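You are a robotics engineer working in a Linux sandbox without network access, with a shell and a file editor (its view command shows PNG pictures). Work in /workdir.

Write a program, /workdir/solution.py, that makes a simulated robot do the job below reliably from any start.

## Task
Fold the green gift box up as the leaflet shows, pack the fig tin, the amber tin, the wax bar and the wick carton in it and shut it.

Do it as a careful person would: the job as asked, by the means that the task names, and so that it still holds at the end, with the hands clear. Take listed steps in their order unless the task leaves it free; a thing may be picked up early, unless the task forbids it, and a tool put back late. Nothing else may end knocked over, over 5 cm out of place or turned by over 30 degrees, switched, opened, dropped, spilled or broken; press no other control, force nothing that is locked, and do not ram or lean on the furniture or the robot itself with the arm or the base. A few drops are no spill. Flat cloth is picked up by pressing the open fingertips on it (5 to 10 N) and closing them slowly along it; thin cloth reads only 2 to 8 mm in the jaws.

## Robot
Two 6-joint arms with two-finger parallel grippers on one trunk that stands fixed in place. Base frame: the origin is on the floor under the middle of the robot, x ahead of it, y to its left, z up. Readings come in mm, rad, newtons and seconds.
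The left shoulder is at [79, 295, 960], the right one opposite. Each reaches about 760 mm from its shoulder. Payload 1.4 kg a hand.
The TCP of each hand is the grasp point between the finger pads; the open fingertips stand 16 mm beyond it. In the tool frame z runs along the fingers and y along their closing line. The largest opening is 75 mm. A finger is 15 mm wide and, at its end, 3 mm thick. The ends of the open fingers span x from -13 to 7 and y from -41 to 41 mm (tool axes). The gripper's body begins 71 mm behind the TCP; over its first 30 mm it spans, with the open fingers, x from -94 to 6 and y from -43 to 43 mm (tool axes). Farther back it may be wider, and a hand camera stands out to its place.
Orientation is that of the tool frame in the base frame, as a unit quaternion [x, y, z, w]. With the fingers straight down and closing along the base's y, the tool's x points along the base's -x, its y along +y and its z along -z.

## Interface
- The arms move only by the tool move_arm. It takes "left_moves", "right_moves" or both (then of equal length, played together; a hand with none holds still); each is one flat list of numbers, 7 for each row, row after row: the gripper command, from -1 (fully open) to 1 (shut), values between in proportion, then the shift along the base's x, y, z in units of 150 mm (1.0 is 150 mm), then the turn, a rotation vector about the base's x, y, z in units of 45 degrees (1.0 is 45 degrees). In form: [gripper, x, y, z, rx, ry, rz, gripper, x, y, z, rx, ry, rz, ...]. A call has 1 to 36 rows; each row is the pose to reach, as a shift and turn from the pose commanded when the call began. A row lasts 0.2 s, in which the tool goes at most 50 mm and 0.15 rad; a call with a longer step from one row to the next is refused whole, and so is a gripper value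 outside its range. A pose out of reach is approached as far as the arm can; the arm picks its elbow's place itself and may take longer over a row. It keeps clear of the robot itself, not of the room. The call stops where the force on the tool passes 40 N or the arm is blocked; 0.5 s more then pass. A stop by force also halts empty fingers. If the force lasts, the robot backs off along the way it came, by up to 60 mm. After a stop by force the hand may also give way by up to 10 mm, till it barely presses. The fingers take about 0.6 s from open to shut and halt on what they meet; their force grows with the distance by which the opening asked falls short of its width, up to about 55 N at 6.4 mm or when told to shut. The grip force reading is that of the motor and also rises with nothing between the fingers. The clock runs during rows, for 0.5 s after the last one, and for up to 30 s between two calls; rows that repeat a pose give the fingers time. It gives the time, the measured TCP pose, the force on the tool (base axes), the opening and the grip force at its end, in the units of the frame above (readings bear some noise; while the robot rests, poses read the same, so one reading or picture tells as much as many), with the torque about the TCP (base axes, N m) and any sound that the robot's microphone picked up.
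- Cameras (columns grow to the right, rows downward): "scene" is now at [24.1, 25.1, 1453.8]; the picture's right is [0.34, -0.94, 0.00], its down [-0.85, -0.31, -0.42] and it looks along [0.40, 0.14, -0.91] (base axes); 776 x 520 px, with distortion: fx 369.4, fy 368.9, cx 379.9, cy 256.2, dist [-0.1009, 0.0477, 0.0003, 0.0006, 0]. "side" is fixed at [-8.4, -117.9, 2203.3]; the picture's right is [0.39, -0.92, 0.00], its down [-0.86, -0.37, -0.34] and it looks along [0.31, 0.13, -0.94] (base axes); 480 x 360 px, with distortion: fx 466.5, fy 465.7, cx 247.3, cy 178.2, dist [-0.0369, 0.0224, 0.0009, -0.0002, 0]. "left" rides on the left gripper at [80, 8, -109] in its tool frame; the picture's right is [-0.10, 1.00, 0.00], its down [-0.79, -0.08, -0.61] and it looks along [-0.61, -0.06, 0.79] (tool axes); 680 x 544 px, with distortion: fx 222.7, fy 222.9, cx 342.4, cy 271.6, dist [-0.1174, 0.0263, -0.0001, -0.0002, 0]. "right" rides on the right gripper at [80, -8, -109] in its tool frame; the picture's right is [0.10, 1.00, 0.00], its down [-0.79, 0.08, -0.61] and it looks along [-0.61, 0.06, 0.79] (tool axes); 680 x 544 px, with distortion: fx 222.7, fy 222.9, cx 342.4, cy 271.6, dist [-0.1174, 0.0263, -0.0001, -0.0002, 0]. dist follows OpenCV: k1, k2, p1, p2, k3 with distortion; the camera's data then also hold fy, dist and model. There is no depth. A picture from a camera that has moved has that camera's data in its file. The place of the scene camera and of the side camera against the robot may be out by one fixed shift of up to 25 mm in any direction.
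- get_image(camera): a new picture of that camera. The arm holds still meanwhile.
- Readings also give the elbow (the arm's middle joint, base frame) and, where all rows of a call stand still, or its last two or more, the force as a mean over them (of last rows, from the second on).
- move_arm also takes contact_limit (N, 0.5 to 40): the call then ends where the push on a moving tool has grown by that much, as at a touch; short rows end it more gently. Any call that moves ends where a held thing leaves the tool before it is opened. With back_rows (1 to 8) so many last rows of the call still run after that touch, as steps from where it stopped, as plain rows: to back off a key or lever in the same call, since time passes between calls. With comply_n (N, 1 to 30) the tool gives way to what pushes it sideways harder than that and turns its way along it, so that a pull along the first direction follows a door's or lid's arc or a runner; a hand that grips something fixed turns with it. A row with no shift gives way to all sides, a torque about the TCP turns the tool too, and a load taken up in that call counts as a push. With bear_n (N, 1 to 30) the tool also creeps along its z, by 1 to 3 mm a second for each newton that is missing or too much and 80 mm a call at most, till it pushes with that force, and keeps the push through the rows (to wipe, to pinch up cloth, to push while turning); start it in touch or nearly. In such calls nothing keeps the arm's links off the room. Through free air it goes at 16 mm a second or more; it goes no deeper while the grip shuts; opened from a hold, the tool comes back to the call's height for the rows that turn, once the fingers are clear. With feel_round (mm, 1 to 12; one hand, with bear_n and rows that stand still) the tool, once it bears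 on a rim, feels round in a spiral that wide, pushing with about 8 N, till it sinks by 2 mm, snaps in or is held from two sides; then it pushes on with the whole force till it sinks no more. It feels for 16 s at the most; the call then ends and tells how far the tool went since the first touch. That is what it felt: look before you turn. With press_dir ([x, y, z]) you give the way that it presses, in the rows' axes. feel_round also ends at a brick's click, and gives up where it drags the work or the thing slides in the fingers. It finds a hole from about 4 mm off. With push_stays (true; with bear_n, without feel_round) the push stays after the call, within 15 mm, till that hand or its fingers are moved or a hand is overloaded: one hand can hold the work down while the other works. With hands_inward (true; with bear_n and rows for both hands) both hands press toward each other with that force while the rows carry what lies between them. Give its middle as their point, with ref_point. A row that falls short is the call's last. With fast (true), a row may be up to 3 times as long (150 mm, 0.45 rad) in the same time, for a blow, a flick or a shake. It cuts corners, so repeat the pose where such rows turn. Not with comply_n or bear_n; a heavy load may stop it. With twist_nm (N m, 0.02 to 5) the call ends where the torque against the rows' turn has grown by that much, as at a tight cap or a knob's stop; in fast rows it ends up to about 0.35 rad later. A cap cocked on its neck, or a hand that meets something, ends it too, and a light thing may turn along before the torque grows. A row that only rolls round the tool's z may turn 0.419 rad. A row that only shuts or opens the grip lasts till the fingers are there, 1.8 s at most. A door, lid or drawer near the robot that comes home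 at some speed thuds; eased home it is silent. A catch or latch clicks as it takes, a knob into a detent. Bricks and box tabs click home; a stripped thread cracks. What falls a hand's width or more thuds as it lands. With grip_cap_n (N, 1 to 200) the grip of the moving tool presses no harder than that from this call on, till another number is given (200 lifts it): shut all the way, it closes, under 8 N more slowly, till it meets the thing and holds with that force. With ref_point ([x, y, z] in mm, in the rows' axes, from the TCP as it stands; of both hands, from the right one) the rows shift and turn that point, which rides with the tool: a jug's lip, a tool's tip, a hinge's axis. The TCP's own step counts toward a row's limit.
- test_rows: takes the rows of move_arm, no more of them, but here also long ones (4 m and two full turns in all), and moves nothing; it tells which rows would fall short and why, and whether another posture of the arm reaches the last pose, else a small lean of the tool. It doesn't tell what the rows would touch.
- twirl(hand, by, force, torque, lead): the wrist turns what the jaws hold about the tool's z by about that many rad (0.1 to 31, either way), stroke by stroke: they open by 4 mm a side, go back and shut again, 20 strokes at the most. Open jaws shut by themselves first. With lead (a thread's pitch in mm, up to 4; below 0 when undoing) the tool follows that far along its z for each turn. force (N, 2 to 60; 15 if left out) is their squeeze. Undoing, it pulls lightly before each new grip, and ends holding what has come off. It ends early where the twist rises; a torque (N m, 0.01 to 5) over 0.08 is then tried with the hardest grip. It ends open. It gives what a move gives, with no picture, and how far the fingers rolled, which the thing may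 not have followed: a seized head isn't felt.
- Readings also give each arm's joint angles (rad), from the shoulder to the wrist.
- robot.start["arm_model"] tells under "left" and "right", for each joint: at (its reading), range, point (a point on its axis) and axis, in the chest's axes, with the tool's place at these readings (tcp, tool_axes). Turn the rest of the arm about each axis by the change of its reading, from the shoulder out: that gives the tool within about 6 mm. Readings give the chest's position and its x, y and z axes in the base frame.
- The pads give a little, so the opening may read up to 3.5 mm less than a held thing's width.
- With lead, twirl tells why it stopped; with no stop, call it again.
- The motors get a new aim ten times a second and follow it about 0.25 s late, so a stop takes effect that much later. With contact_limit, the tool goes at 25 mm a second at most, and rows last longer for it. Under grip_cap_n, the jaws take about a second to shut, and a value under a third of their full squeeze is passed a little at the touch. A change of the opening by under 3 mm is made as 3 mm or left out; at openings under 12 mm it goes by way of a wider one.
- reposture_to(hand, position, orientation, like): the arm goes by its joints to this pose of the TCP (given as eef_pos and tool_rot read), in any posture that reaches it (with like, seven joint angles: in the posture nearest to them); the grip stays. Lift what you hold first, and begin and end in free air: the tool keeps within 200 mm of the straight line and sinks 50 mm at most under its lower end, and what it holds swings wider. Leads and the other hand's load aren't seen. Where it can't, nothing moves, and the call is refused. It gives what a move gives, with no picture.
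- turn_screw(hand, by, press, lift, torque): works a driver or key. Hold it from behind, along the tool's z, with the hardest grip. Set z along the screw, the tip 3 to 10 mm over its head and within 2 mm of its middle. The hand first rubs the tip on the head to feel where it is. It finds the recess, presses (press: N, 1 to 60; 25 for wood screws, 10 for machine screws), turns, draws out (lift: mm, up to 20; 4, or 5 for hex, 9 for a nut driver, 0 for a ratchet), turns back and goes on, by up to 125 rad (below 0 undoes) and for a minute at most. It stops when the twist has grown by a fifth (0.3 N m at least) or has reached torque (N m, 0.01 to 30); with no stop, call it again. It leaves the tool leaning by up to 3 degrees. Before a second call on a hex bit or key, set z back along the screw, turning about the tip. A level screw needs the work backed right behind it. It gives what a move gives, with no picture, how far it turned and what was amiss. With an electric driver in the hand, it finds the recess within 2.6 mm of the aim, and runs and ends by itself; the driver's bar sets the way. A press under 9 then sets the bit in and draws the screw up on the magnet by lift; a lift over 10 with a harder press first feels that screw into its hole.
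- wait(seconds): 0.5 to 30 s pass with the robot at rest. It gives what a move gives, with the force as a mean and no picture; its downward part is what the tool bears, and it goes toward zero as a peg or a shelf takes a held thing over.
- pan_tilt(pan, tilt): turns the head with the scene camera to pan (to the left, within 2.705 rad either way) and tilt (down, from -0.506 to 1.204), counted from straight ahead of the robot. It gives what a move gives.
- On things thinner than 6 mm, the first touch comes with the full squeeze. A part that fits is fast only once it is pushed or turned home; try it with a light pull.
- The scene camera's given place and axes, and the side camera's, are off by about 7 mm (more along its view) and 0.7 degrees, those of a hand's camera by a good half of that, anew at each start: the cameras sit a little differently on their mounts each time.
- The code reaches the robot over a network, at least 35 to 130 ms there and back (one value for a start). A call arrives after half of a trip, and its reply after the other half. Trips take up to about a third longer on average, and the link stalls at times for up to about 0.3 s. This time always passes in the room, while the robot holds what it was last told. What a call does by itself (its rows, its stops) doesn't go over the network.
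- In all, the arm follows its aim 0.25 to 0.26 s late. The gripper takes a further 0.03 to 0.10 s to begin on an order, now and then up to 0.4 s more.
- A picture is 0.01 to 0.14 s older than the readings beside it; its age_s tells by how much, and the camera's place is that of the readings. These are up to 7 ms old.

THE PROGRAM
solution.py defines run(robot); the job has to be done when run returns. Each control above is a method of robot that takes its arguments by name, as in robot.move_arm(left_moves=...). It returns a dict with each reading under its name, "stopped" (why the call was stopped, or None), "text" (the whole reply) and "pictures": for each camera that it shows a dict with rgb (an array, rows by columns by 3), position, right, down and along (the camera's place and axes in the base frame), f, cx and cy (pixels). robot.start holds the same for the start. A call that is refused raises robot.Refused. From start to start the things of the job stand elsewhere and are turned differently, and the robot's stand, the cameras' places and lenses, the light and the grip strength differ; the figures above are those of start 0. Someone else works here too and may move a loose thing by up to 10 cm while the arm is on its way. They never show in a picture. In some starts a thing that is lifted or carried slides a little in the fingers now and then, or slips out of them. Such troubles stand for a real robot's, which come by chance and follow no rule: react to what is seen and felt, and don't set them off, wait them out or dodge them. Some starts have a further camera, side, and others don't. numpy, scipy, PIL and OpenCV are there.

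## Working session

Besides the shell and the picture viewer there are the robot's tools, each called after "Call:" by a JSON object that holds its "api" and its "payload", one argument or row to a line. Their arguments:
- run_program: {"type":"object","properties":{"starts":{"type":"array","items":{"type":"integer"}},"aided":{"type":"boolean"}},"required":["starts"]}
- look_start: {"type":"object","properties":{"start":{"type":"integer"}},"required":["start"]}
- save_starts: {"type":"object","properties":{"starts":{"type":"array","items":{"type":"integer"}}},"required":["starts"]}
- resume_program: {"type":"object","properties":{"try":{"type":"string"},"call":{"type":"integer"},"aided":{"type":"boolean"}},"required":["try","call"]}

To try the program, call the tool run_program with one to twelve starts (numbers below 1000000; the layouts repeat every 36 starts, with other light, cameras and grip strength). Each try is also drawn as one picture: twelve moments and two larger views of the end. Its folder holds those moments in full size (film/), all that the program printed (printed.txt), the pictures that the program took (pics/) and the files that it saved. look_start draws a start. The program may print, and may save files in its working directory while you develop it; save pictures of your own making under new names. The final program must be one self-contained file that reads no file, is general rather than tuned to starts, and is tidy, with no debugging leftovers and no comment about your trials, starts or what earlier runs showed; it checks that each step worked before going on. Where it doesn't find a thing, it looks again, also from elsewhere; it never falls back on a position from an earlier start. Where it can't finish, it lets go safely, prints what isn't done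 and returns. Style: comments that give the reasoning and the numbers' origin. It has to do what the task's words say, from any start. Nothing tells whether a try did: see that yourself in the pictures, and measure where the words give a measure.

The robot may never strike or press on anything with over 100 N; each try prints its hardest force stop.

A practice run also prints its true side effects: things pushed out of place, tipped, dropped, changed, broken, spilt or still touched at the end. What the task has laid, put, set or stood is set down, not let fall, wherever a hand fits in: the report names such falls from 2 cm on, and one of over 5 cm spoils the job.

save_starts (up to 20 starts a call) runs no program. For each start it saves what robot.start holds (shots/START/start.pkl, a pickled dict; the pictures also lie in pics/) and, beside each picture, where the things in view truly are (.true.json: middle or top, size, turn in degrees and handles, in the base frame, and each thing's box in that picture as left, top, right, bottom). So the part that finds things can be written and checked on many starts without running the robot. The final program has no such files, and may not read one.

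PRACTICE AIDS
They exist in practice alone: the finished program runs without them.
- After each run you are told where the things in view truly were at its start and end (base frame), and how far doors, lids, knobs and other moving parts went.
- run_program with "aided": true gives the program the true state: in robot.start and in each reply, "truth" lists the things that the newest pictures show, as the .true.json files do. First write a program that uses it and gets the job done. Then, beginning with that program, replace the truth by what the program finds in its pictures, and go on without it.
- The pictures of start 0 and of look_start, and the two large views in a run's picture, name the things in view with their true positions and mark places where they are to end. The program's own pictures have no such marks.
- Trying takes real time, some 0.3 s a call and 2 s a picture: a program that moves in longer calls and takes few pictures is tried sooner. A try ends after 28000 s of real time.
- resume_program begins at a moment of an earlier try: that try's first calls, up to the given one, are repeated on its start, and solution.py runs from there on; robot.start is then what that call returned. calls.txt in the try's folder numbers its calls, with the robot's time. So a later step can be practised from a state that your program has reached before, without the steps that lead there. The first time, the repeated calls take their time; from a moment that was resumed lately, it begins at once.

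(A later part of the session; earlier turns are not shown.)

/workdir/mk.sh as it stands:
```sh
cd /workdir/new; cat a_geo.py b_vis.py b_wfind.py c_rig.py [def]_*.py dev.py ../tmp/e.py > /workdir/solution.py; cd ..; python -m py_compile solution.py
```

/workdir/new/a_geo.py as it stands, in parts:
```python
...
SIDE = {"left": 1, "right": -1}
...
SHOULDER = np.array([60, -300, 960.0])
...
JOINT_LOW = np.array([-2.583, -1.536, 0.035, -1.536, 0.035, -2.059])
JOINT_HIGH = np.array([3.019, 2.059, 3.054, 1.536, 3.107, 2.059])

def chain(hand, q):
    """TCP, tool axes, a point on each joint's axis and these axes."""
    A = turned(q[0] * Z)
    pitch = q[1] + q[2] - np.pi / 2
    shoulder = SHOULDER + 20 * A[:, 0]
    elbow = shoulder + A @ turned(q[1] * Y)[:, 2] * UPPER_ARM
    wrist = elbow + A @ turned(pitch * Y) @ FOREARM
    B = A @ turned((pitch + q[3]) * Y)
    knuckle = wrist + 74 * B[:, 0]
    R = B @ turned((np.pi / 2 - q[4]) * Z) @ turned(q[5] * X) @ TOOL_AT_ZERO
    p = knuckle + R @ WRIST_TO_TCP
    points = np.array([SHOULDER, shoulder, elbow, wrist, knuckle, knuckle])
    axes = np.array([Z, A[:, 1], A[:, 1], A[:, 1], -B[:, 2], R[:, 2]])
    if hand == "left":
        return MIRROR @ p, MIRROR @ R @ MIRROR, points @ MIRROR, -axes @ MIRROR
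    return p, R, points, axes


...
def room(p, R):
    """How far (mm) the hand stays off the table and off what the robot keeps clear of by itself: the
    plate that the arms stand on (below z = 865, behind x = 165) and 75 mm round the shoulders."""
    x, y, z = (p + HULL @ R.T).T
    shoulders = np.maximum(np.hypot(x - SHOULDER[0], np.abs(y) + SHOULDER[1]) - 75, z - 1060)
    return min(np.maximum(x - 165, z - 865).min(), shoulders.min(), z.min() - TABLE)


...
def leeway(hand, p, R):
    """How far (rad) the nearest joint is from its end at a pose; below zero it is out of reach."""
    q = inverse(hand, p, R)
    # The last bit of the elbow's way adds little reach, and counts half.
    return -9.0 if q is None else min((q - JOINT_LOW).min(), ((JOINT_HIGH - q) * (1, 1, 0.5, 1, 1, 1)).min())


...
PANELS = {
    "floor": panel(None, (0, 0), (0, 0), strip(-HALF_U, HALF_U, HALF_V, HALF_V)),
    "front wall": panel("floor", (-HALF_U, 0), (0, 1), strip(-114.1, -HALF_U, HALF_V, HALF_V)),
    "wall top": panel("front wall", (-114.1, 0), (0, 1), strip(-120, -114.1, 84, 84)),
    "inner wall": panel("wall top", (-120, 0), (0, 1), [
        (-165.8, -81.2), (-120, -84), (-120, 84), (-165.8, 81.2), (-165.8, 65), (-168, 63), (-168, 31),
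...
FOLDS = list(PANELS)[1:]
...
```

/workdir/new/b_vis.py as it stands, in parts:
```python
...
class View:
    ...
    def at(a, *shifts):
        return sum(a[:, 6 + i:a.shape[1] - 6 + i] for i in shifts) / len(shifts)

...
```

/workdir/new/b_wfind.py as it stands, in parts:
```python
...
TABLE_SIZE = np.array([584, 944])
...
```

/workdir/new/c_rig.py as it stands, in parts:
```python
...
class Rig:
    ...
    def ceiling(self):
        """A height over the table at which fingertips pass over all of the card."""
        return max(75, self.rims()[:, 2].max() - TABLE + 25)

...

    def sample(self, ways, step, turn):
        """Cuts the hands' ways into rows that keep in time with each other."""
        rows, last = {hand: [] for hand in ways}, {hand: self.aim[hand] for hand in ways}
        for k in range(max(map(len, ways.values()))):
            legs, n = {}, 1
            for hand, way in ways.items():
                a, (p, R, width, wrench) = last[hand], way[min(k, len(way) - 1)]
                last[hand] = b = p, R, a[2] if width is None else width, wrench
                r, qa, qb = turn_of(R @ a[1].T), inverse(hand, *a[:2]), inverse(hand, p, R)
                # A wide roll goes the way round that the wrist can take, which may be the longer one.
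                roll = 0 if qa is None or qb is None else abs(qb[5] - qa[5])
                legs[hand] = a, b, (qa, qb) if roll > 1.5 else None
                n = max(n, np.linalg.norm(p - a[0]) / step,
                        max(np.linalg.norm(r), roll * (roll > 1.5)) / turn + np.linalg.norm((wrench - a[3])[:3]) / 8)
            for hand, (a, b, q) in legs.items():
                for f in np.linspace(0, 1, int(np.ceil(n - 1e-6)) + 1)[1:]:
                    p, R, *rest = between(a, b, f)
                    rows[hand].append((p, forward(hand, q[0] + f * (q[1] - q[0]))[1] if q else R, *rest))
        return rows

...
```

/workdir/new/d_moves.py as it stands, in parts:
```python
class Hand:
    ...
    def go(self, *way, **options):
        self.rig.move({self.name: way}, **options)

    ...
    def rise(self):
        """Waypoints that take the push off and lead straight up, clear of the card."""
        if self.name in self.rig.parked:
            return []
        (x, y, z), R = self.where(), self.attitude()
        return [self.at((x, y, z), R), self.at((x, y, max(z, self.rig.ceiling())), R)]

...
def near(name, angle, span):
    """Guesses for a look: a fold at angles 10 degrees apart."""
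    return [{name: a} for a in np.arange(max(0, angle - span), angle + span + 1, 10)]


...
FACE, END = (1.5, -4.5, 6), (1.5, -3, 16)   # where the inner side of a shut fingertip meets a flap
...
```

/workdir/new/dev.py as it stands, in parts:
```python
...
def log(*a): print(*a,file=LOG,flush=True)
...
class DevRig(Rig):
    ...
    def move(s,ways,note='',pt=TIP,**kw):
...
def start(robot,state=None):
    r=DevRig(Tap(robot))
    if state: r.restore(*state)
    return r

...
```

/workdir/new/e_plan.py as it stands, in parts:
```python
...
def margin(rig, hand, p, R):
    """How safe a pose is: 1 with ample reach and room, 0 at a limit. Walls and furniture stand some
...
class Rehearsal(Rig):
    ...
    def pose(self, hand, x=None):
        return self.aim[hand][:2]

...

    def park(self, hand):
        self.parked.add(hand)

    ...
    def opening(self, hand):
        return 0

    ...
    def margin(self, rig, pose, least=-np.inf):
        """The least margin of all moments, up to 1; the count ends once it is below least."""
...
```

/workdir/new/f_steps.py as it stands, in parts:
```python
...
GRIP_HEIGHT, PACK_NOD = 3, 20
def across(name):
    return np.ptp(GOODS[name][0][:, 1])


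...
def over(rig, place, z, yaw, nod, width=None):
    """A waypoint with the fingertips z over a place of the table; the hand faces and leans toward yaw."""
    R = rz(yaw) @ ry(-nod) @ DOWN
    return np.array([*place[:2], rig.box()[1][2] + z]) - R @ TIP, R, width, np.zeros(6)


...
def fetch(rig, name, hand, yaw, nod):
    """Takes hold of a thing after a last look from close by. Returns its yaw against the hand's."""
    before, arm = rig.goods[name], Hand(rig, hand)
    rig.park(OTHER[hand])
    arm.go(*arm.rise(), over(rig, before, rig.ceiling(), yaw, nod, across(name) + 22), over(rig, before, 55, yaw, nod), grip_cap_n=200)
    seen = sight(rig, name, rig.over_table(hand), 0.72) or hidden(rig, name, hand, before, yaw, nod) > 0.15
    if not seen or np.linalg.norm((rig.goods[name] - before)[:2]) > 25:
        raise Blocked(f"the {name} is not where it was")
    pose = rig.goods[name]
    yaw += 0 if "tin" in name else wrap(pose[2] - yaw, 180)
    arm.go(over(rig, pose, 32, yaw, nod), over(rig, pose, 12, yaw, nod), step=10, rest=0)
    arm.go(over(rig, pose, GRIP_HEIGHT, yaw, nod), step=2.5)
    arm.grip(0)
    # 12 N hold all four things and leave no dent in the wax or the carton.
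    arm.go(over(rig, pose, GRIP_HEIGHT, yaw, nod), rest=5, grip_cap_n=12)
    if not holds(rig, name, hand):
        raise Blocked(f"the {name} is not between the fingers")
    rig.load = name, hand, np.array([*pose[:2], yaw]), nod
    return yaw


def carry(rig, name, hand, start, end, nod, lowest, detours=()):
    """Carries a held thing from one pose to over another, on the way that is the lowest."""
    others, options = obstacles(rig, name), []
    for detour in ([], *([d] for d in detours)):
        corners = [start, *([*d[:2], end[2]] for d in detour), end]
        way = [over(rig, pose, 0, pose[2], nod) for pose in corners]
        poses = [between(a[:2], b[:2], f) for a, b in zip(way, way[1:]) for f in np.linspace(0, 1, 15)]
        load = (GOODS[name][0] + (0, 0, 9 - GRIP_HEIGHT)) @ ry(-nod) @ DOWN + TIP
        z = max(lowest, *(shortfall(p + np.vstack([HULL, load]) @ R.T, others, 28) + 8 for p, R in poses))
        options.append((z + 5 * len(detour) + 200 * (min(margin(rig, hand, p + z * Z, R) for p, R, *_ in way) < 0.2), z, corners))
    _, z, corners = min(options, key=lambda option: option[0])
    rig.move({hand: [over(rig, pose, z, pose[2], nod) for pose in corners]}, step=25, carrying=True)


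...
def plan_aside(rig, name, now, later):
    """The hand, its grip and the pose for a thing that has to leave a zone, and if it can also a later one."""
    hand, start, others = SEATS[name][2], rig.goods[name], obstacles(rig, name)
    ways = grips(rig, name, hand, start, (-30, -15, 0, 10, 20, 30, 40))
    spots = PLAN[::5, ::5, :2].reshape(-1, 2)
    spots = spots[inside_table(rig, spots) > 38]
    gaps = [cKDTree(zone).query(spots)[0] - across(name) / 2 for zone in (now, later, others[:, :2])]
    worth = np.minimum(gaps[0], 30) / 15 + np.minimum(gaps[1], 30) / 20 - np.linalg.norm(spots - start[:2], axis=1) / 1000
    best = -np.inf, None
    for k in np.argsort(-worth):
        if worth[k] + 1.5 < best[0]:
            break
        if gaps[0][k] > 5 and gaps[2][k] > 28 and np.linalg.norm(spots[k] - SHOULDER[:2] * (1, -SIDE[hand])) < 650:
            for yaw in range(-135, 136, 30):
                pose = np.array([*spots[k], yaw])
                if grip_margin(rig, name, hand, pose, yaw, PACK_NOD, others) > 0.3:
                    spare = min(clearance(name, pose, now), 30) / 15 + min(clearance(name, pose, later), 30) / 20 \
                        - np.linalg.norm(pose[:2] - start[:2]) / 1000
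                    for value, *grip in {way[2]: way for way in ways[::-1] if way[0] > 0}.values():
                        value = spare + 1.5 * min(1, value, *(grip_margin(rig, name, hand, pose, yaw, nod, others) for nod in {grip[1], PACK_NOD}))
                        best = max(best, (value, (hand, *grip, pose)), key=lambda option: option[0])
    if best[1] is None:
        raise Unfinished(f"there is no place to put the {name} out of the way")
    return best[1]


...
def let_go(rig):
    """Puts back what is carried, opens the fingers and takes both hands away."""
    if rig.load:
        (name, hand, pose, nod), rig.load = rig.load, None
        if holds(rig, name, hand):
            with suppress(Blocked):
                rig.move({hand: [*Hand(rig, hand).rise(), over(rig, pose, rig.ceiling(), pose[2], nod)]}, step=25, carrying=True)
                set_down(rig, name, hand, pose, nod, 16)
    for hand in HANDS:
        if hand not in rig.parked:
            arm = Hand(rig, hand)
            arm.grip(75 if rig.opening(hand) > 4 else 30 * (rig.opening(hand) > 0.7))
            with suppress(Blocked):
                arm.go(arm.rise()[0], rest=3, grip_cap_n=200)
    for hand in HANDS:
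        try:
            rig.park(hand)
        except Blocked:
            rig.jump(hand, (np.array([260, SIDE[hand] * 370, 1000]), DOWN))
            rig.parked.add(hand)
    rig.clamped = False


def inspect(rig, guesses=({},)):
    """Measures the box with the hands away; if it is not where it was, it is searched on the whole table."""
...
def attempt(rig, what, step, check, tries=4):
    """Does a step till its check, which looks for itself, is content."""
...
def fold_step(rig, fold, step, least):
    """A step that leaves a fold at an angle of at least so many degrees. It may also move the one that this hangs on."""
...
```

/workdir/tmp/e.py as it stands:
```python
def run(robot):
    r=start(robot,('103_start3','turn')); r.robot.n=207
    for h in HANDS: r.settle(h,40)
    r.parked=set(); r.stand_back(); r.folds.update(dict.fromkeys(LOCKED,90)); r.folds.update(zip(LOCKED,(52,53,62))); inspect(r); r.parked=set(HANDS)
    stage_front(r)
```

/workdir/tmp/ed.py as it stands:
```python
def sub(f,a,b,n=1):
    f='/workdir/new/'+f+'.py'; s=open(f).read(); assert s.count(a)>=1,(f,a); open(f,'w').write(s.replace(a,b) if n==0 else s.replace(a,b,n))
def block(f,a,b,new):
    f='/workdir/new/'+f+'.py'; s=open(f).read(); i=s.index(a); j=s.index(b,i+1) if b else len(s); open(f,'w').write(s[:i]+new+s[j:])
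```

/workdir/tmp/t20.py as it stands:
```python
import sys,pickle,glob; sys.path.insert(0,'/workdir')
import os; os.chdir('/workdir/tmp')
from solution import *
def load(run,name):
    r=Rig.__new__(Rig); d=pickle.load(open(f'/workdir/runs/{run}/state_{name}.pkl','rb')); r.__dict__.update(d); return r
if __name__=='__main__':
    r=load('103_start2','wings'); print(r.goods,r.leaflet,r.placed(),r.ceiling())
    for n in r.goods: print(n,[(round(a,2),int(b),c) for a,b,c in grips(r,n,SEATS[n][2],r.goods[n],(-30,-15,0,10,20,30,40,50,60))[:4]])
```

```bash
cd /workdir && cat > tmp/t21.py <<'E'
from t20 import *
r=load('103_start2','wings')
for place in ((723,-170),(721,-292),(647,-113)):
  for nod in (20,30,35,40,45,50):
    print(place,nod,[(round(leeway('right',*over(r,place,z,10,nod)[:2]),2),round(room(*over(r,place,z,10,nod)[:2]))) for z in (3,30,55,75,120)])
print(TABLE_SIZE)
E
cd tmp; python t21.py | sed 's/np.float64//g'; cd ..; ./T 103_start3 "TRY put the wick carton aside 0" "TRY put the wick carton aside 1" 8 170
```

```text
(723, -170) 20 [(-9.0, 67), (-9.0, 94), (-9.0, 119), (-9.0, 139), (-9.0, 184)]
(723, -170) 30 [(-9.0, 51), (-9.0, 78), (-9.0, 103), (-9.0, 123), (-9.0, 168)]
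(723, -170) 35 [(-9.0, 39), (-9.0, 66), (-9.0, 91), (-9.0, 111), (-9.0, 156)]
(723, -170) 40 [(-9.0, 27), (-9.0, 54), (-9.0, 79), (-9.0, 99), (-9.0, 144)]
(723, -170) 45 [((0.59), 14), ((0.58), 41), ((0.55), 66), ((0.49), 86), (-9.0, 131)]
(723, -170) 50 [((0.77), 2), ((0.83), 29), ((0.85), 54), ((0.83), 74), ((0.73), 119)]
(721, -292) 20 [(-9.0, 67), (-9.0, 94), (-9.0, 119), (-9.0, 139), (-9.0, 184)]
(721, -292) 30 [(-9.0, 51), (-9.0, 78), (-9.0, 103), (-9.0, 123), (-9.0, 168)]
(721, -292) 35 [(-9.0, 39), (-9.0, 66), (-9.0, 91), (-9.0, 111), (-9.0, 156)]
(721, -292) 40 [((0.43), 27), ((0.39), 54), (-9.0, 79), (-9.0, 99), (-9.0, 144)]
(721, -292) 45 [((0.77), 14), ((0.79), 41), ((0.76), 66), ((0.73), 86), ((0.59), 131)]
(721, -292) 50 [((0.84), 2), ((0.89), 29), ((0.94), 54), ((0.97), 74), ((0.89), 119)]
(647, -113) 20 [(-9.0, 67), (-9.0, 94), (-9.0, 119), (-9.0, 139), (-9.0, 184)]
(647, -113) 30 [((0.54), 51), ((0.49), 78), ((0.38), 103), (-9.0, 123), (-9.0, 168)]
(647, -113) 35 [((0.85), 39), ((0.85), 66), ((0.82), 91), ((0.77), 111), ((0.61), 156)]
(647, -113) 40 [((0.93), 27), ((0.97), 54), ((0.99), 79), ((1.0), 99), ((0.92), 144)]
(647, -113) 45 [((0.89), 14), ((0.89), 41), ((0.9), 66), ((0.91), 86), ((0.95), 131)]
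(647, -113) 50 [((0.82), 2), ((0.82), 29), ((0.83), 54), ((0.83), 74), ((0.86), 119)]
[584 944]
LIMIT left -9.0
58  l [42 227 55] is [30 321 65] F [-0 -1 -1] w51.6 g0  
BLOCKED the left arm is too short
59  l [30 321 65] is [29 321 60] F [4 -1 -1] w74.8 g0  
60  l [-131 330 116] is [-132 331 114] F [4 -0 -0] w74.8 g0  
   sight 61 wick carton 0.88 [524 114 63] off [7 5] z 749.0 tilt 0
  => put the wick carton aside False | rfe=-6 rs=84 rbe=-6
TRY put the wick carton aside 1 call 61
```

```bash
cd /workdir && python - <<'E'
import sys; sys.path.insert(0,'tmp')
from ed import *
sub('a_geo','''    # The last bit of the elbow's way adds little reach, and counts half.
    return -9.0 if q is None else min((q - JOINT_LOW).min(), ((JOINT_HIGH - q) * (1, 1, 0.5, 1, 1, 1)).min())''','''    # The last bit of the elbow's bend brings the hand little nearer, and counts half.
    return -9.0 if q is None else min((q - JOINT_LOW).min(), q[2] - STRETCHED, ((JOINT_HIGH - q) * (1, 1, 0.5, 1, 1, 1)).min())''')
sub('a_geo','''

def chain(hand, q):''','''STRETCHED = 0.54                 # the elbow's angle 6 mm short of the arm's full length


def chain(hand, q):''')
sub('c_rig','''    def sample(self, ways''','''    def within_reach(self, hand, waypoint):
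        """A waypoint in free air, shifted toward the shoulder or away from it if the arm needs that."""
        p, R, *rest = waypoint
        inward = (SHOULDER * (1, -SIDE[hand], 1) - p) * (1, 1, 0)
        places = (p + shift * inward / np.linalg.norm(inward) for shift in (0, 15, -15, 30, -30, 50, -50, 80, -80, 120, 160))
        return next((place for place in places if leeway(hand, place, R) > 0.03), p), R, *rest

    def sample(self, ways''')
sub('d_moves','self.at((x, y, max(z, self.rig.ceiling())), R)]','self.rig.within_reach(self.name, self.at((x, y, max(z, self.rig.ceiling())), R))]')
sub('e_plan','''    def park(self, hand):''','''    def within_reach(self, hand, waypoint):
        return waypoint

    def park(self, hand):''')
sub('f_steps','over(rig, before, rig.ceiling(), yaw, nod, across(name) + 22), over','rig.within_reach(hand, over(rig, before, rig.ceiling(), yaw, nod, across(name) + 22)),\n           over')
sub('f_steps','rig.move({hand: [over(rig, pose, z, pose[2], nod) for pose in corners]}, step=25, carrying=True)','''rig.move({hand: [over(rig, start, min(z, 55), start[2], nod), *(rig.within_reach(hand, over(rig, pose, z, pose[2], nod)) for pose in corners)]},
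             step=25, carrying=True)''')
sub('f_steps','200 * (min(margin(rig, hand, p + z * Z, R) for p, R, *_ in way) < 0.2)','200 * (min(margin(rig, hand, p + z * Z, R) for p, R, *_ in way[1:]) < 0.2)')
sub('f_steps','over(rig, pose, rig.ceiling(), pose[2], nod)]}, step=25','rig.within_reach(hand, over(rig, pose, rig.ceiling(), pose[2], nod))]}, step=25')
sub('f_steps','(-30, -15, 0, 10, 20, 30, 40))','(-30, -15, 0, 10, 20, 30, 38, 44, 48))')
E
sed -n '/^def fit_blank/,$p' new/b_vis.py; grep -E "look|TRY|=>|BLOCK" runs/103_start1/log.txt | sed -n '9,34p' | cut -c1-170
```

```text
def fit_blank(view, doubt, folds, loose, seed=None):
    """Fits the blank's rims to a view whose pose is given in the box's frame.

    doubt is the covariance of that pose (mm, rad); loose tells the standard deviation of each fold
    that is to be measured. Returns the pose's correction and new covariance, the folds with their
    standard deviations, and for each rim point in view its panel and whether it fits.
    """
    R0, t0, start, view = view.R, view.t, dict(folds), copy(view)
    prior = np.diag(np.r_[np.zeros(6), np.radians(list(loose.values())) ** 2])
    prior[:6, :6] = doubt
    x, weight = np.zeros(len(prior)), np.linalg.inv(prior)
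    if seed:
        x[:6] = np.random.default_rng(seed).multivariate_normal(x[:6], doubt)

    def place():
        view.R, view.t = turned(x[3:6]) @ R0, t0 + x[:3]
        return {**start, **{name: start[name] + np.degrees(a) for name, a in zip(loose, x[6:])}}

    def linearise(k, flat, normal):
        placed = frames(place())
        points = rim_points(placed, flat, RIM_PANEL[k])
        px, G = view.gradient(points)
        g = np.einsum("ni,nij->nj", normal, G)
        columns = [-g, np.cross(g, points - view.t)]
        for name in loose:
            (R, t), (_, pivot, axis, _) = placed[name], PANELS[name]
            moved = np.isin(RIM_PANEL[k], [n for n in PANELS if hangs_on(n, name)])
            columns.append((np.cross(R @ axis, points - R @ pivot - t) * g).sum(1) * moved)
        return px, np.column_stack(columns)

    for narrow in (0.5 if seed else 1, 0.5, 0.25, 0.1, 0.03):
        k, flat, normal, line = visible_rims(view, place())
        if len(k) < 10:
            return None
        px, J = linearise(k, flat, normal)
        spread = narrow * np.sqrt(np.einsum("ni,ij,nj->n", J, prior, J))
        found, offset = find_rims(view, px, normal, line, np.minimum(2.2 * spread + 2.5, 45))
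        seen = px + normal * offset[:, None]
        for soft in (1, 0.6, 0.4, 0.3):
            px, J = linearise(k, flat, normal)
            miss = ((seen - px) * normal).sum(1)
            # Neighbouring points err alike, so each counts as a quarter; far misses count little.
            tolerance = np.maximum(0.7, 1.5 * soft * spread)
            w = found / (tolerance ** 2 + miss ** 2) / 4
            posterior = np.linalg.inv(weight + (J.T * w) @ J)
            x += posterior @ (J.T @ (w * miss) - weight @ x)
    sd = dict(zip(loose, np.degrees(np.sqrt(np.diag(posterior)[6:]))))
    fits = found & (np.abs(miss) < 1.2)
    # A rim that has the dark grey of a hand on one side could not be found, and does not count.
    r, g, _ = np.moveaxis(view.colours(px[:, None] + normal[:, None] * np.array([[-3], [3]])), -1, 0)
    counts = fits | ~(((g - r) / (g + r + 10) < 0.07) & (g < 0.62 * view.light)).any(1)
    return Fit(x[:6], posterior[:6, :6], place(), sd, RIM_PANEL[k][counts], fits[counts])


def best_fit(fits):
    return max(filter(None, fits), key=lambda fit: fit.fits.sum() - 0.7 * (~fit.fits).sum(), default=None)


def finger_rims():
    """Points on the outlines of the open fingers as a hand's camera sees them: place, direction, outside."""
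    back = [(6, 41.4, 11.6), (6, 42.4, 6.6), (6, 43.2, 1.6), (6, 44.1, -3.4), (6, 44.9, -8.4), (6, 46.4, -13.4),
            (6, 50.6, -23.4), (6, 54.8, -33.4)]
    pad = [(-7.1, 37.5, 11.5), (-11.3, 37.5, 6.7), (-15.7, 37.5, 2.1), (-19.3, 37.5, -3.3), (-26, 37.5, -14.6),
           (-33.1, 37.5, -25.5)]
    end = [(6, 38.4, 15.9), (6, 39.6, 15.9)]
    rows = np.array([(a + s * (b - a), (b - a) / np.linalg.norm(b - a), outside)
                     for line, outside in ((back, Y), (pad, Z - X), (end, Z))
                     for a, b in zip(np.array(line), np.array(line[1:])) for s in (1 / 6, 1 / 2, 5 / 6)])
    return np.moveaxis(np.concatenate([rows, rows * [1, -1, 1]]), 1, 0)


def fit_mount(view, R0, t0):
    """The pose of a hand's camera in the tool frame, from the open fingers in its picture."""
    points, along, outside = finger_rims()

    def project(x, p=points):
        view.R, view.t = turned(np.radians(x[3:])) @ R0, t0 + x[:3]
        return view.project(p)

    x = np.zeros(6)
    px = project(x)
    normal = (project(x, points + along) - px)[:, ::-1] * [1, -1]
    normal *= (np.sign((normal * (project(x, points + outside) - px)).sum(1)) / np.linalg.norm(normal, axis=1))[:, None]
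    tries = np.array([(a, b, s) for a in np.arange(-18, 19, 1.5) for b in np.arange(-21, 22, 1.5)
                      for s in np.arange(0.92, 1.09, 0.02)])
    tries = px.mean(0) + (px - px.mean(0)) * tries[:, 2, None, None] + tries[:, None, :2]
    rise = np.log((view.colours(tries + 1.5 * normal)[..., 1] + 15) / (view.colours(tries - 1.5 * normal)[..., 1] + 15))
    px = tries[np.clip(rise, -0.1, 0.3).sum(1).argmax()]
    weight = np.diag(np.repeat([3, 0.3], 3) ** -2.0)
    for reach in (3, 2, 2):
        s = np.arange(-reach - 1, reach + 1.1, 0.5)
        level = view.colours(px[:, None] + normal[:, None] * s[:, None])[..., 1] + 15
        rise = (level[:, 4:] - level[:, :-4]) / level.mean(1, keepdims=True)
        found, offset = peak(rise, rise, s[2:-2], 0.1)
        seen = px + normal * offset[:, None]
        for soft in (3, 1, 0.5, 0.5):
            miss = ((seen - project(x)) * normal).sum(1)
            J = np.stack([((project(x + 0.01 * e) - project(x)) * normal).sum(1) / 0.01 for e in np.eye(6)], 1)
            w = 2 * found / (1 + (miss / soft) ** 2)
            x += np.linalg.solve(weight + (J.T * w) @ J, J.T @ (w * miss) - weight @ x)
        px = project(x)
    return view.R, view.t, np.mean(found & (np.abs(miss) < 1))


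   look 21 r  148/218 [-4 1 -1] box [510 136] -179 off [9 -9 1] -1.8  
TRY fold the left side 0 call 22
   look 25 l  127/163 [2 -1 -1] box [510 135] -179 off [9 -10 1] -1.8  
   look 34 r  122/148 [0 -0 1] box [511 136] -179 off [10 -11 0] -1.9 ls=14(15) 
   look 47 s  249/288  box [511 136] -178 off [10 -11 0] -1.4 ls=121(84) lbe=-33(-9) OFF
  => fold the left side True | lbe=-9 ls=84 lfe=-9
TRY put the fig tin aside 0 call 47
  => put the fig tin aside True | lbe=-9 ls=84 lfe=-9
TRY put the amber tin aside 0 call 58
  => put the amber tin aside True | lbe=-9 ls=84 lfe=-9
TRY fold the right side 0 call 69
   look 72 l RAISED 96/169 [0 0 0] box [511 136] -178 off [10 -11 0] -1.4 ls=121(84) lbe=-33(-9) lfe=-32(-9) OFF
BLOCKED the box is not as expected
   look 75 s  218/259  box [510 136] -178 off [9 -11 0] -1.3 ls=121(84) lbe=-33(-9) rs=-2(0) OFF
  => fold the right side False | lbe=-9 ls=84 lfe=-9
TRY fold the right side 1 call 75
   look 77 l RAISED 96/171 [0 0 0] box [510 136] -178 off [9 -11 0] -1.3 ls=121(84) lbe=-33(-9) lfe=-31(-9) OFF
BLOCKED the box is not as expected
   look 80 s  216/254  box [510 136] -178 off [9 -11 0] -1.3 ls=122(84) lbe=-34(-9) rs=-1(0) OFF
  => fold the right side False | lbe=-9 ls=84 lfe=-9
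TRY fold the right side 2 call 80
   look 82 l RAISED 96/167 [0 0 0] box [510 136] -178 off [9 -11 0] -1.3 ls=122(84) lbe=-34(-9) lfe=-30(-9) OFF
BLOCKED the box is not as expected
   look 85 s  216/250  box [510 136] -178 off [9 -11 0] -1.3 ls=122(84) lbe=-34(-9) rs=3(0) OFF
  => fold the right side False | lbe=-9 ls=84 lfe=-9
TRY fold the right side 3 call 85
```

```bash
cd /workdir && python - <<'E'
import sys; sys.path.insert(0,'tmp')
from ed import *
block('f_steps','def fold_step','def make_room','''def fold_step(rig, fold, step, least):
    """A step that leaves a fold at an angle of at least so many degrees."""
    parent, ears = PANELS[fold][0], [name for name in FOLDS if "ear" in name and PANELS[name][0] == fold]

    def check():
        # The step may also move the panel that this one hangs on; a side bends its ears back on the floor.
        rig.play[fold], moved = 2, {parent: rig.folds[parent]} if parent in rig.play else {}
        inspect(rig, [{**guess, **moved, **dict.fromkeys(ears, bent)} for guess in near(fold, 50, 50) for bent in ((-32, -18, -4) if ears else (0,))])
        return rig.folds[fold] > least

    attempt(rig, f"fold the {fold}", step, check)


''')
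E
./T 103_start5 "TRY pack the fig tin 0" "TRY pack the wax bar 0" 70 150 | grep -E "TRY|sight|BLOCK|=>|overh| 3\] is" | cut -c1-130
```

```text
   sight 293 fig tin 0.90 [378 -325 124] off [-16 -5] z 749.0 tilt 0
  => pack the fig tin False | ls=90 lfe=90 rfe=90 lbe=92 wt=91 iw=88 fw=89 rs=91 bw=18 lw=96 rbe=91 f=55 rw=94
TRY pack the fig tin 1 call 293
   sight 295 fig tin 0.95 [379 -324 30] off [-14 -4] z 749.0 tilt 0
297  r [362 32 3] is [364 27 -1] F [1 -0 4] w72.0 g0  
298  r [362 32 3] is [365 28 -1] F [2 -1 4] w66.2 g9  
BLOCKED the fig tin is not between the fingers
   sight 301 fig tin 0.91 [378 -325 123] off [-16 -5] z 749.0 tilt 0
  => pack the fig tin False | ls=90 lfe=90 rfe=90 lbe=92 wt=91 iw=88 fw=89 rs=91 bw=18 lw=96 rbe=91 f=55 rw=94
TRY pack the fig tin 2 call 301
   sight 303 fig tin 0.95 [379 -324 176] off [-15 -4] z 749.0 tilt 0
305  r [362 32 3] is [363 27 -0] F [1 0 2] w72.0 g0  
306  r [362 32 3] is [366 28 -0] F [2 -1 3] w62.8 g9  
BLOCKED the fig tin is not between the fingers
   sight 309 fig tin 0.90 [378 -325 93] off [-16 -5] z 749.0 tilt 0
  => pack the fig tin False | ls=90 lfe=90 rfe=90 lbe=92 wt=91 iw=88 fw=89 rs=91 bw=18 lw=96 rbe=91 f=55 rw=94
TRY pack the fig tin 3 call 309
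   sight 311 fig tin 0.95 [380 -324 4] off [-14 -4] z 749.0 tilt 0
313  r [363 33 3] is [363 28 1] F [-0 -1 5] w71.8 g0  
314  r [363 33 3] is [364 29 1] F [-0 -1 4] w48.4 g14  
   overhang [6 2 32] 0.65
318  r [-26 -40 3] is [-25 -45 4] F [0 1 4] w48.4 g14  
   sight 321 fig tin 0.93 [287 69 103] off [-3 7] z 752.0 tilt 0
  => pack the fig tin True | ls=90 lfe=90 rfe=90 lbe=92 wt=91 iw=88 fw=89 rs=90 bw=18 lw=96 rbe=91 f=55 rw=94
TRY pack the amber tin 0 call 321
   sight 323 amber tin 0.98 [269 -246 104] off [-15 -1] z 749.0 tilt 0
325  r [281 -75 3] is [283 -79 2] F [0 0 5] w69.5 g0  
326  r [281 -75 3] is [282 -78 1] F [0 -1 5] w48.2 g12  
329  r [314 -85 3] is [315 -92 3] F [1 -2 11] w48.2 g13  
   sight 332 amber tin 0.94 [253 -279 150] off [-16 3] z 749.0 tilt 0
  => pack the amber tin False | ls=90 lfe=90 rfe=90 lbe=92 wt=91 iw=88 fw=89 rs=90 bw=17 lw=96 rbe=91 f=55 rw=94
TRY pack the amber tin 1 call 332
   sight 334 amber tin 0.98 [255 -279 88] off [-15 3] z 749.0 tilt 0
336  r [312 -91 3] is [313 -98 1] F [2 -2 9] w71.3 g0  
337  r [312 -91 3] is [313 -92 1] F [1 -1 7] w48.6 g9  
   overhang [4 2 35] 0.93
341  r [35 -40 3] is [37 -44 4] F [0 -2 5] w48.6 g9  
   sight 344 amber tin 0.59 [291 6 144] off [-3 7] z 752.0 tilt 0
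  => pack the amber tin True | ls=90 lfe=90 rfe=90 lbe=92 wt=91 iw=88 fw=89 rs=89 bw=17 lw=96 rbe=91 f=55 rw=94
TRY pack the wax bar 0 call 344
```

```bash
cd /workdir && python - <<'E'
import sys; sys.path.insert(0,'tmp')
from ed import *
sub('f_steps','''    arm.go(over(rig, pose, GRIP_HEIGHT, yaw, nod), rest=5, grip_cap_n=12)
''','''    # Fingertips that bear on the table do not slide with so little, and are eased off it.
    for lift in (0, 3, 6):
        arm.go(over(rig, pose, GRIP_HEIGHT + lift, yaw, nod), rest=5, grip_cap_n=12)
        if rig.opening(hand) < across(name) + 3:
            break
''')
E
cat > R <<'E'
#!/bin/sh
# R run : short report of a batch
for d in runs/${1}_*; do echo "== $d $(grep -E '^END' $d/log.txt | cut -c1-110)"; grep -E "^(TRY.* [1-9] call|BLOCKED)" $d/log.txt | cut -c1-70 | awk '{printf "%s; ",$0} END{if(NR)print ""}' | cut -c1-${2:-420}; grep -oE "the [a-z ]+ leant on[^']*" $d/log.txt | sort | uniq -c | head -3; grep FINAL $d/log.txt | sed 's/[lr][fb]e=[0-9]* //g; s/[lr]s=[0-9]* //g' | cut -c1-170; done
E
chmod +x R; echo "def run(robot): devrun(robot)" > tmp/e.py; sh mk.sh
```

```text
(no output)
```

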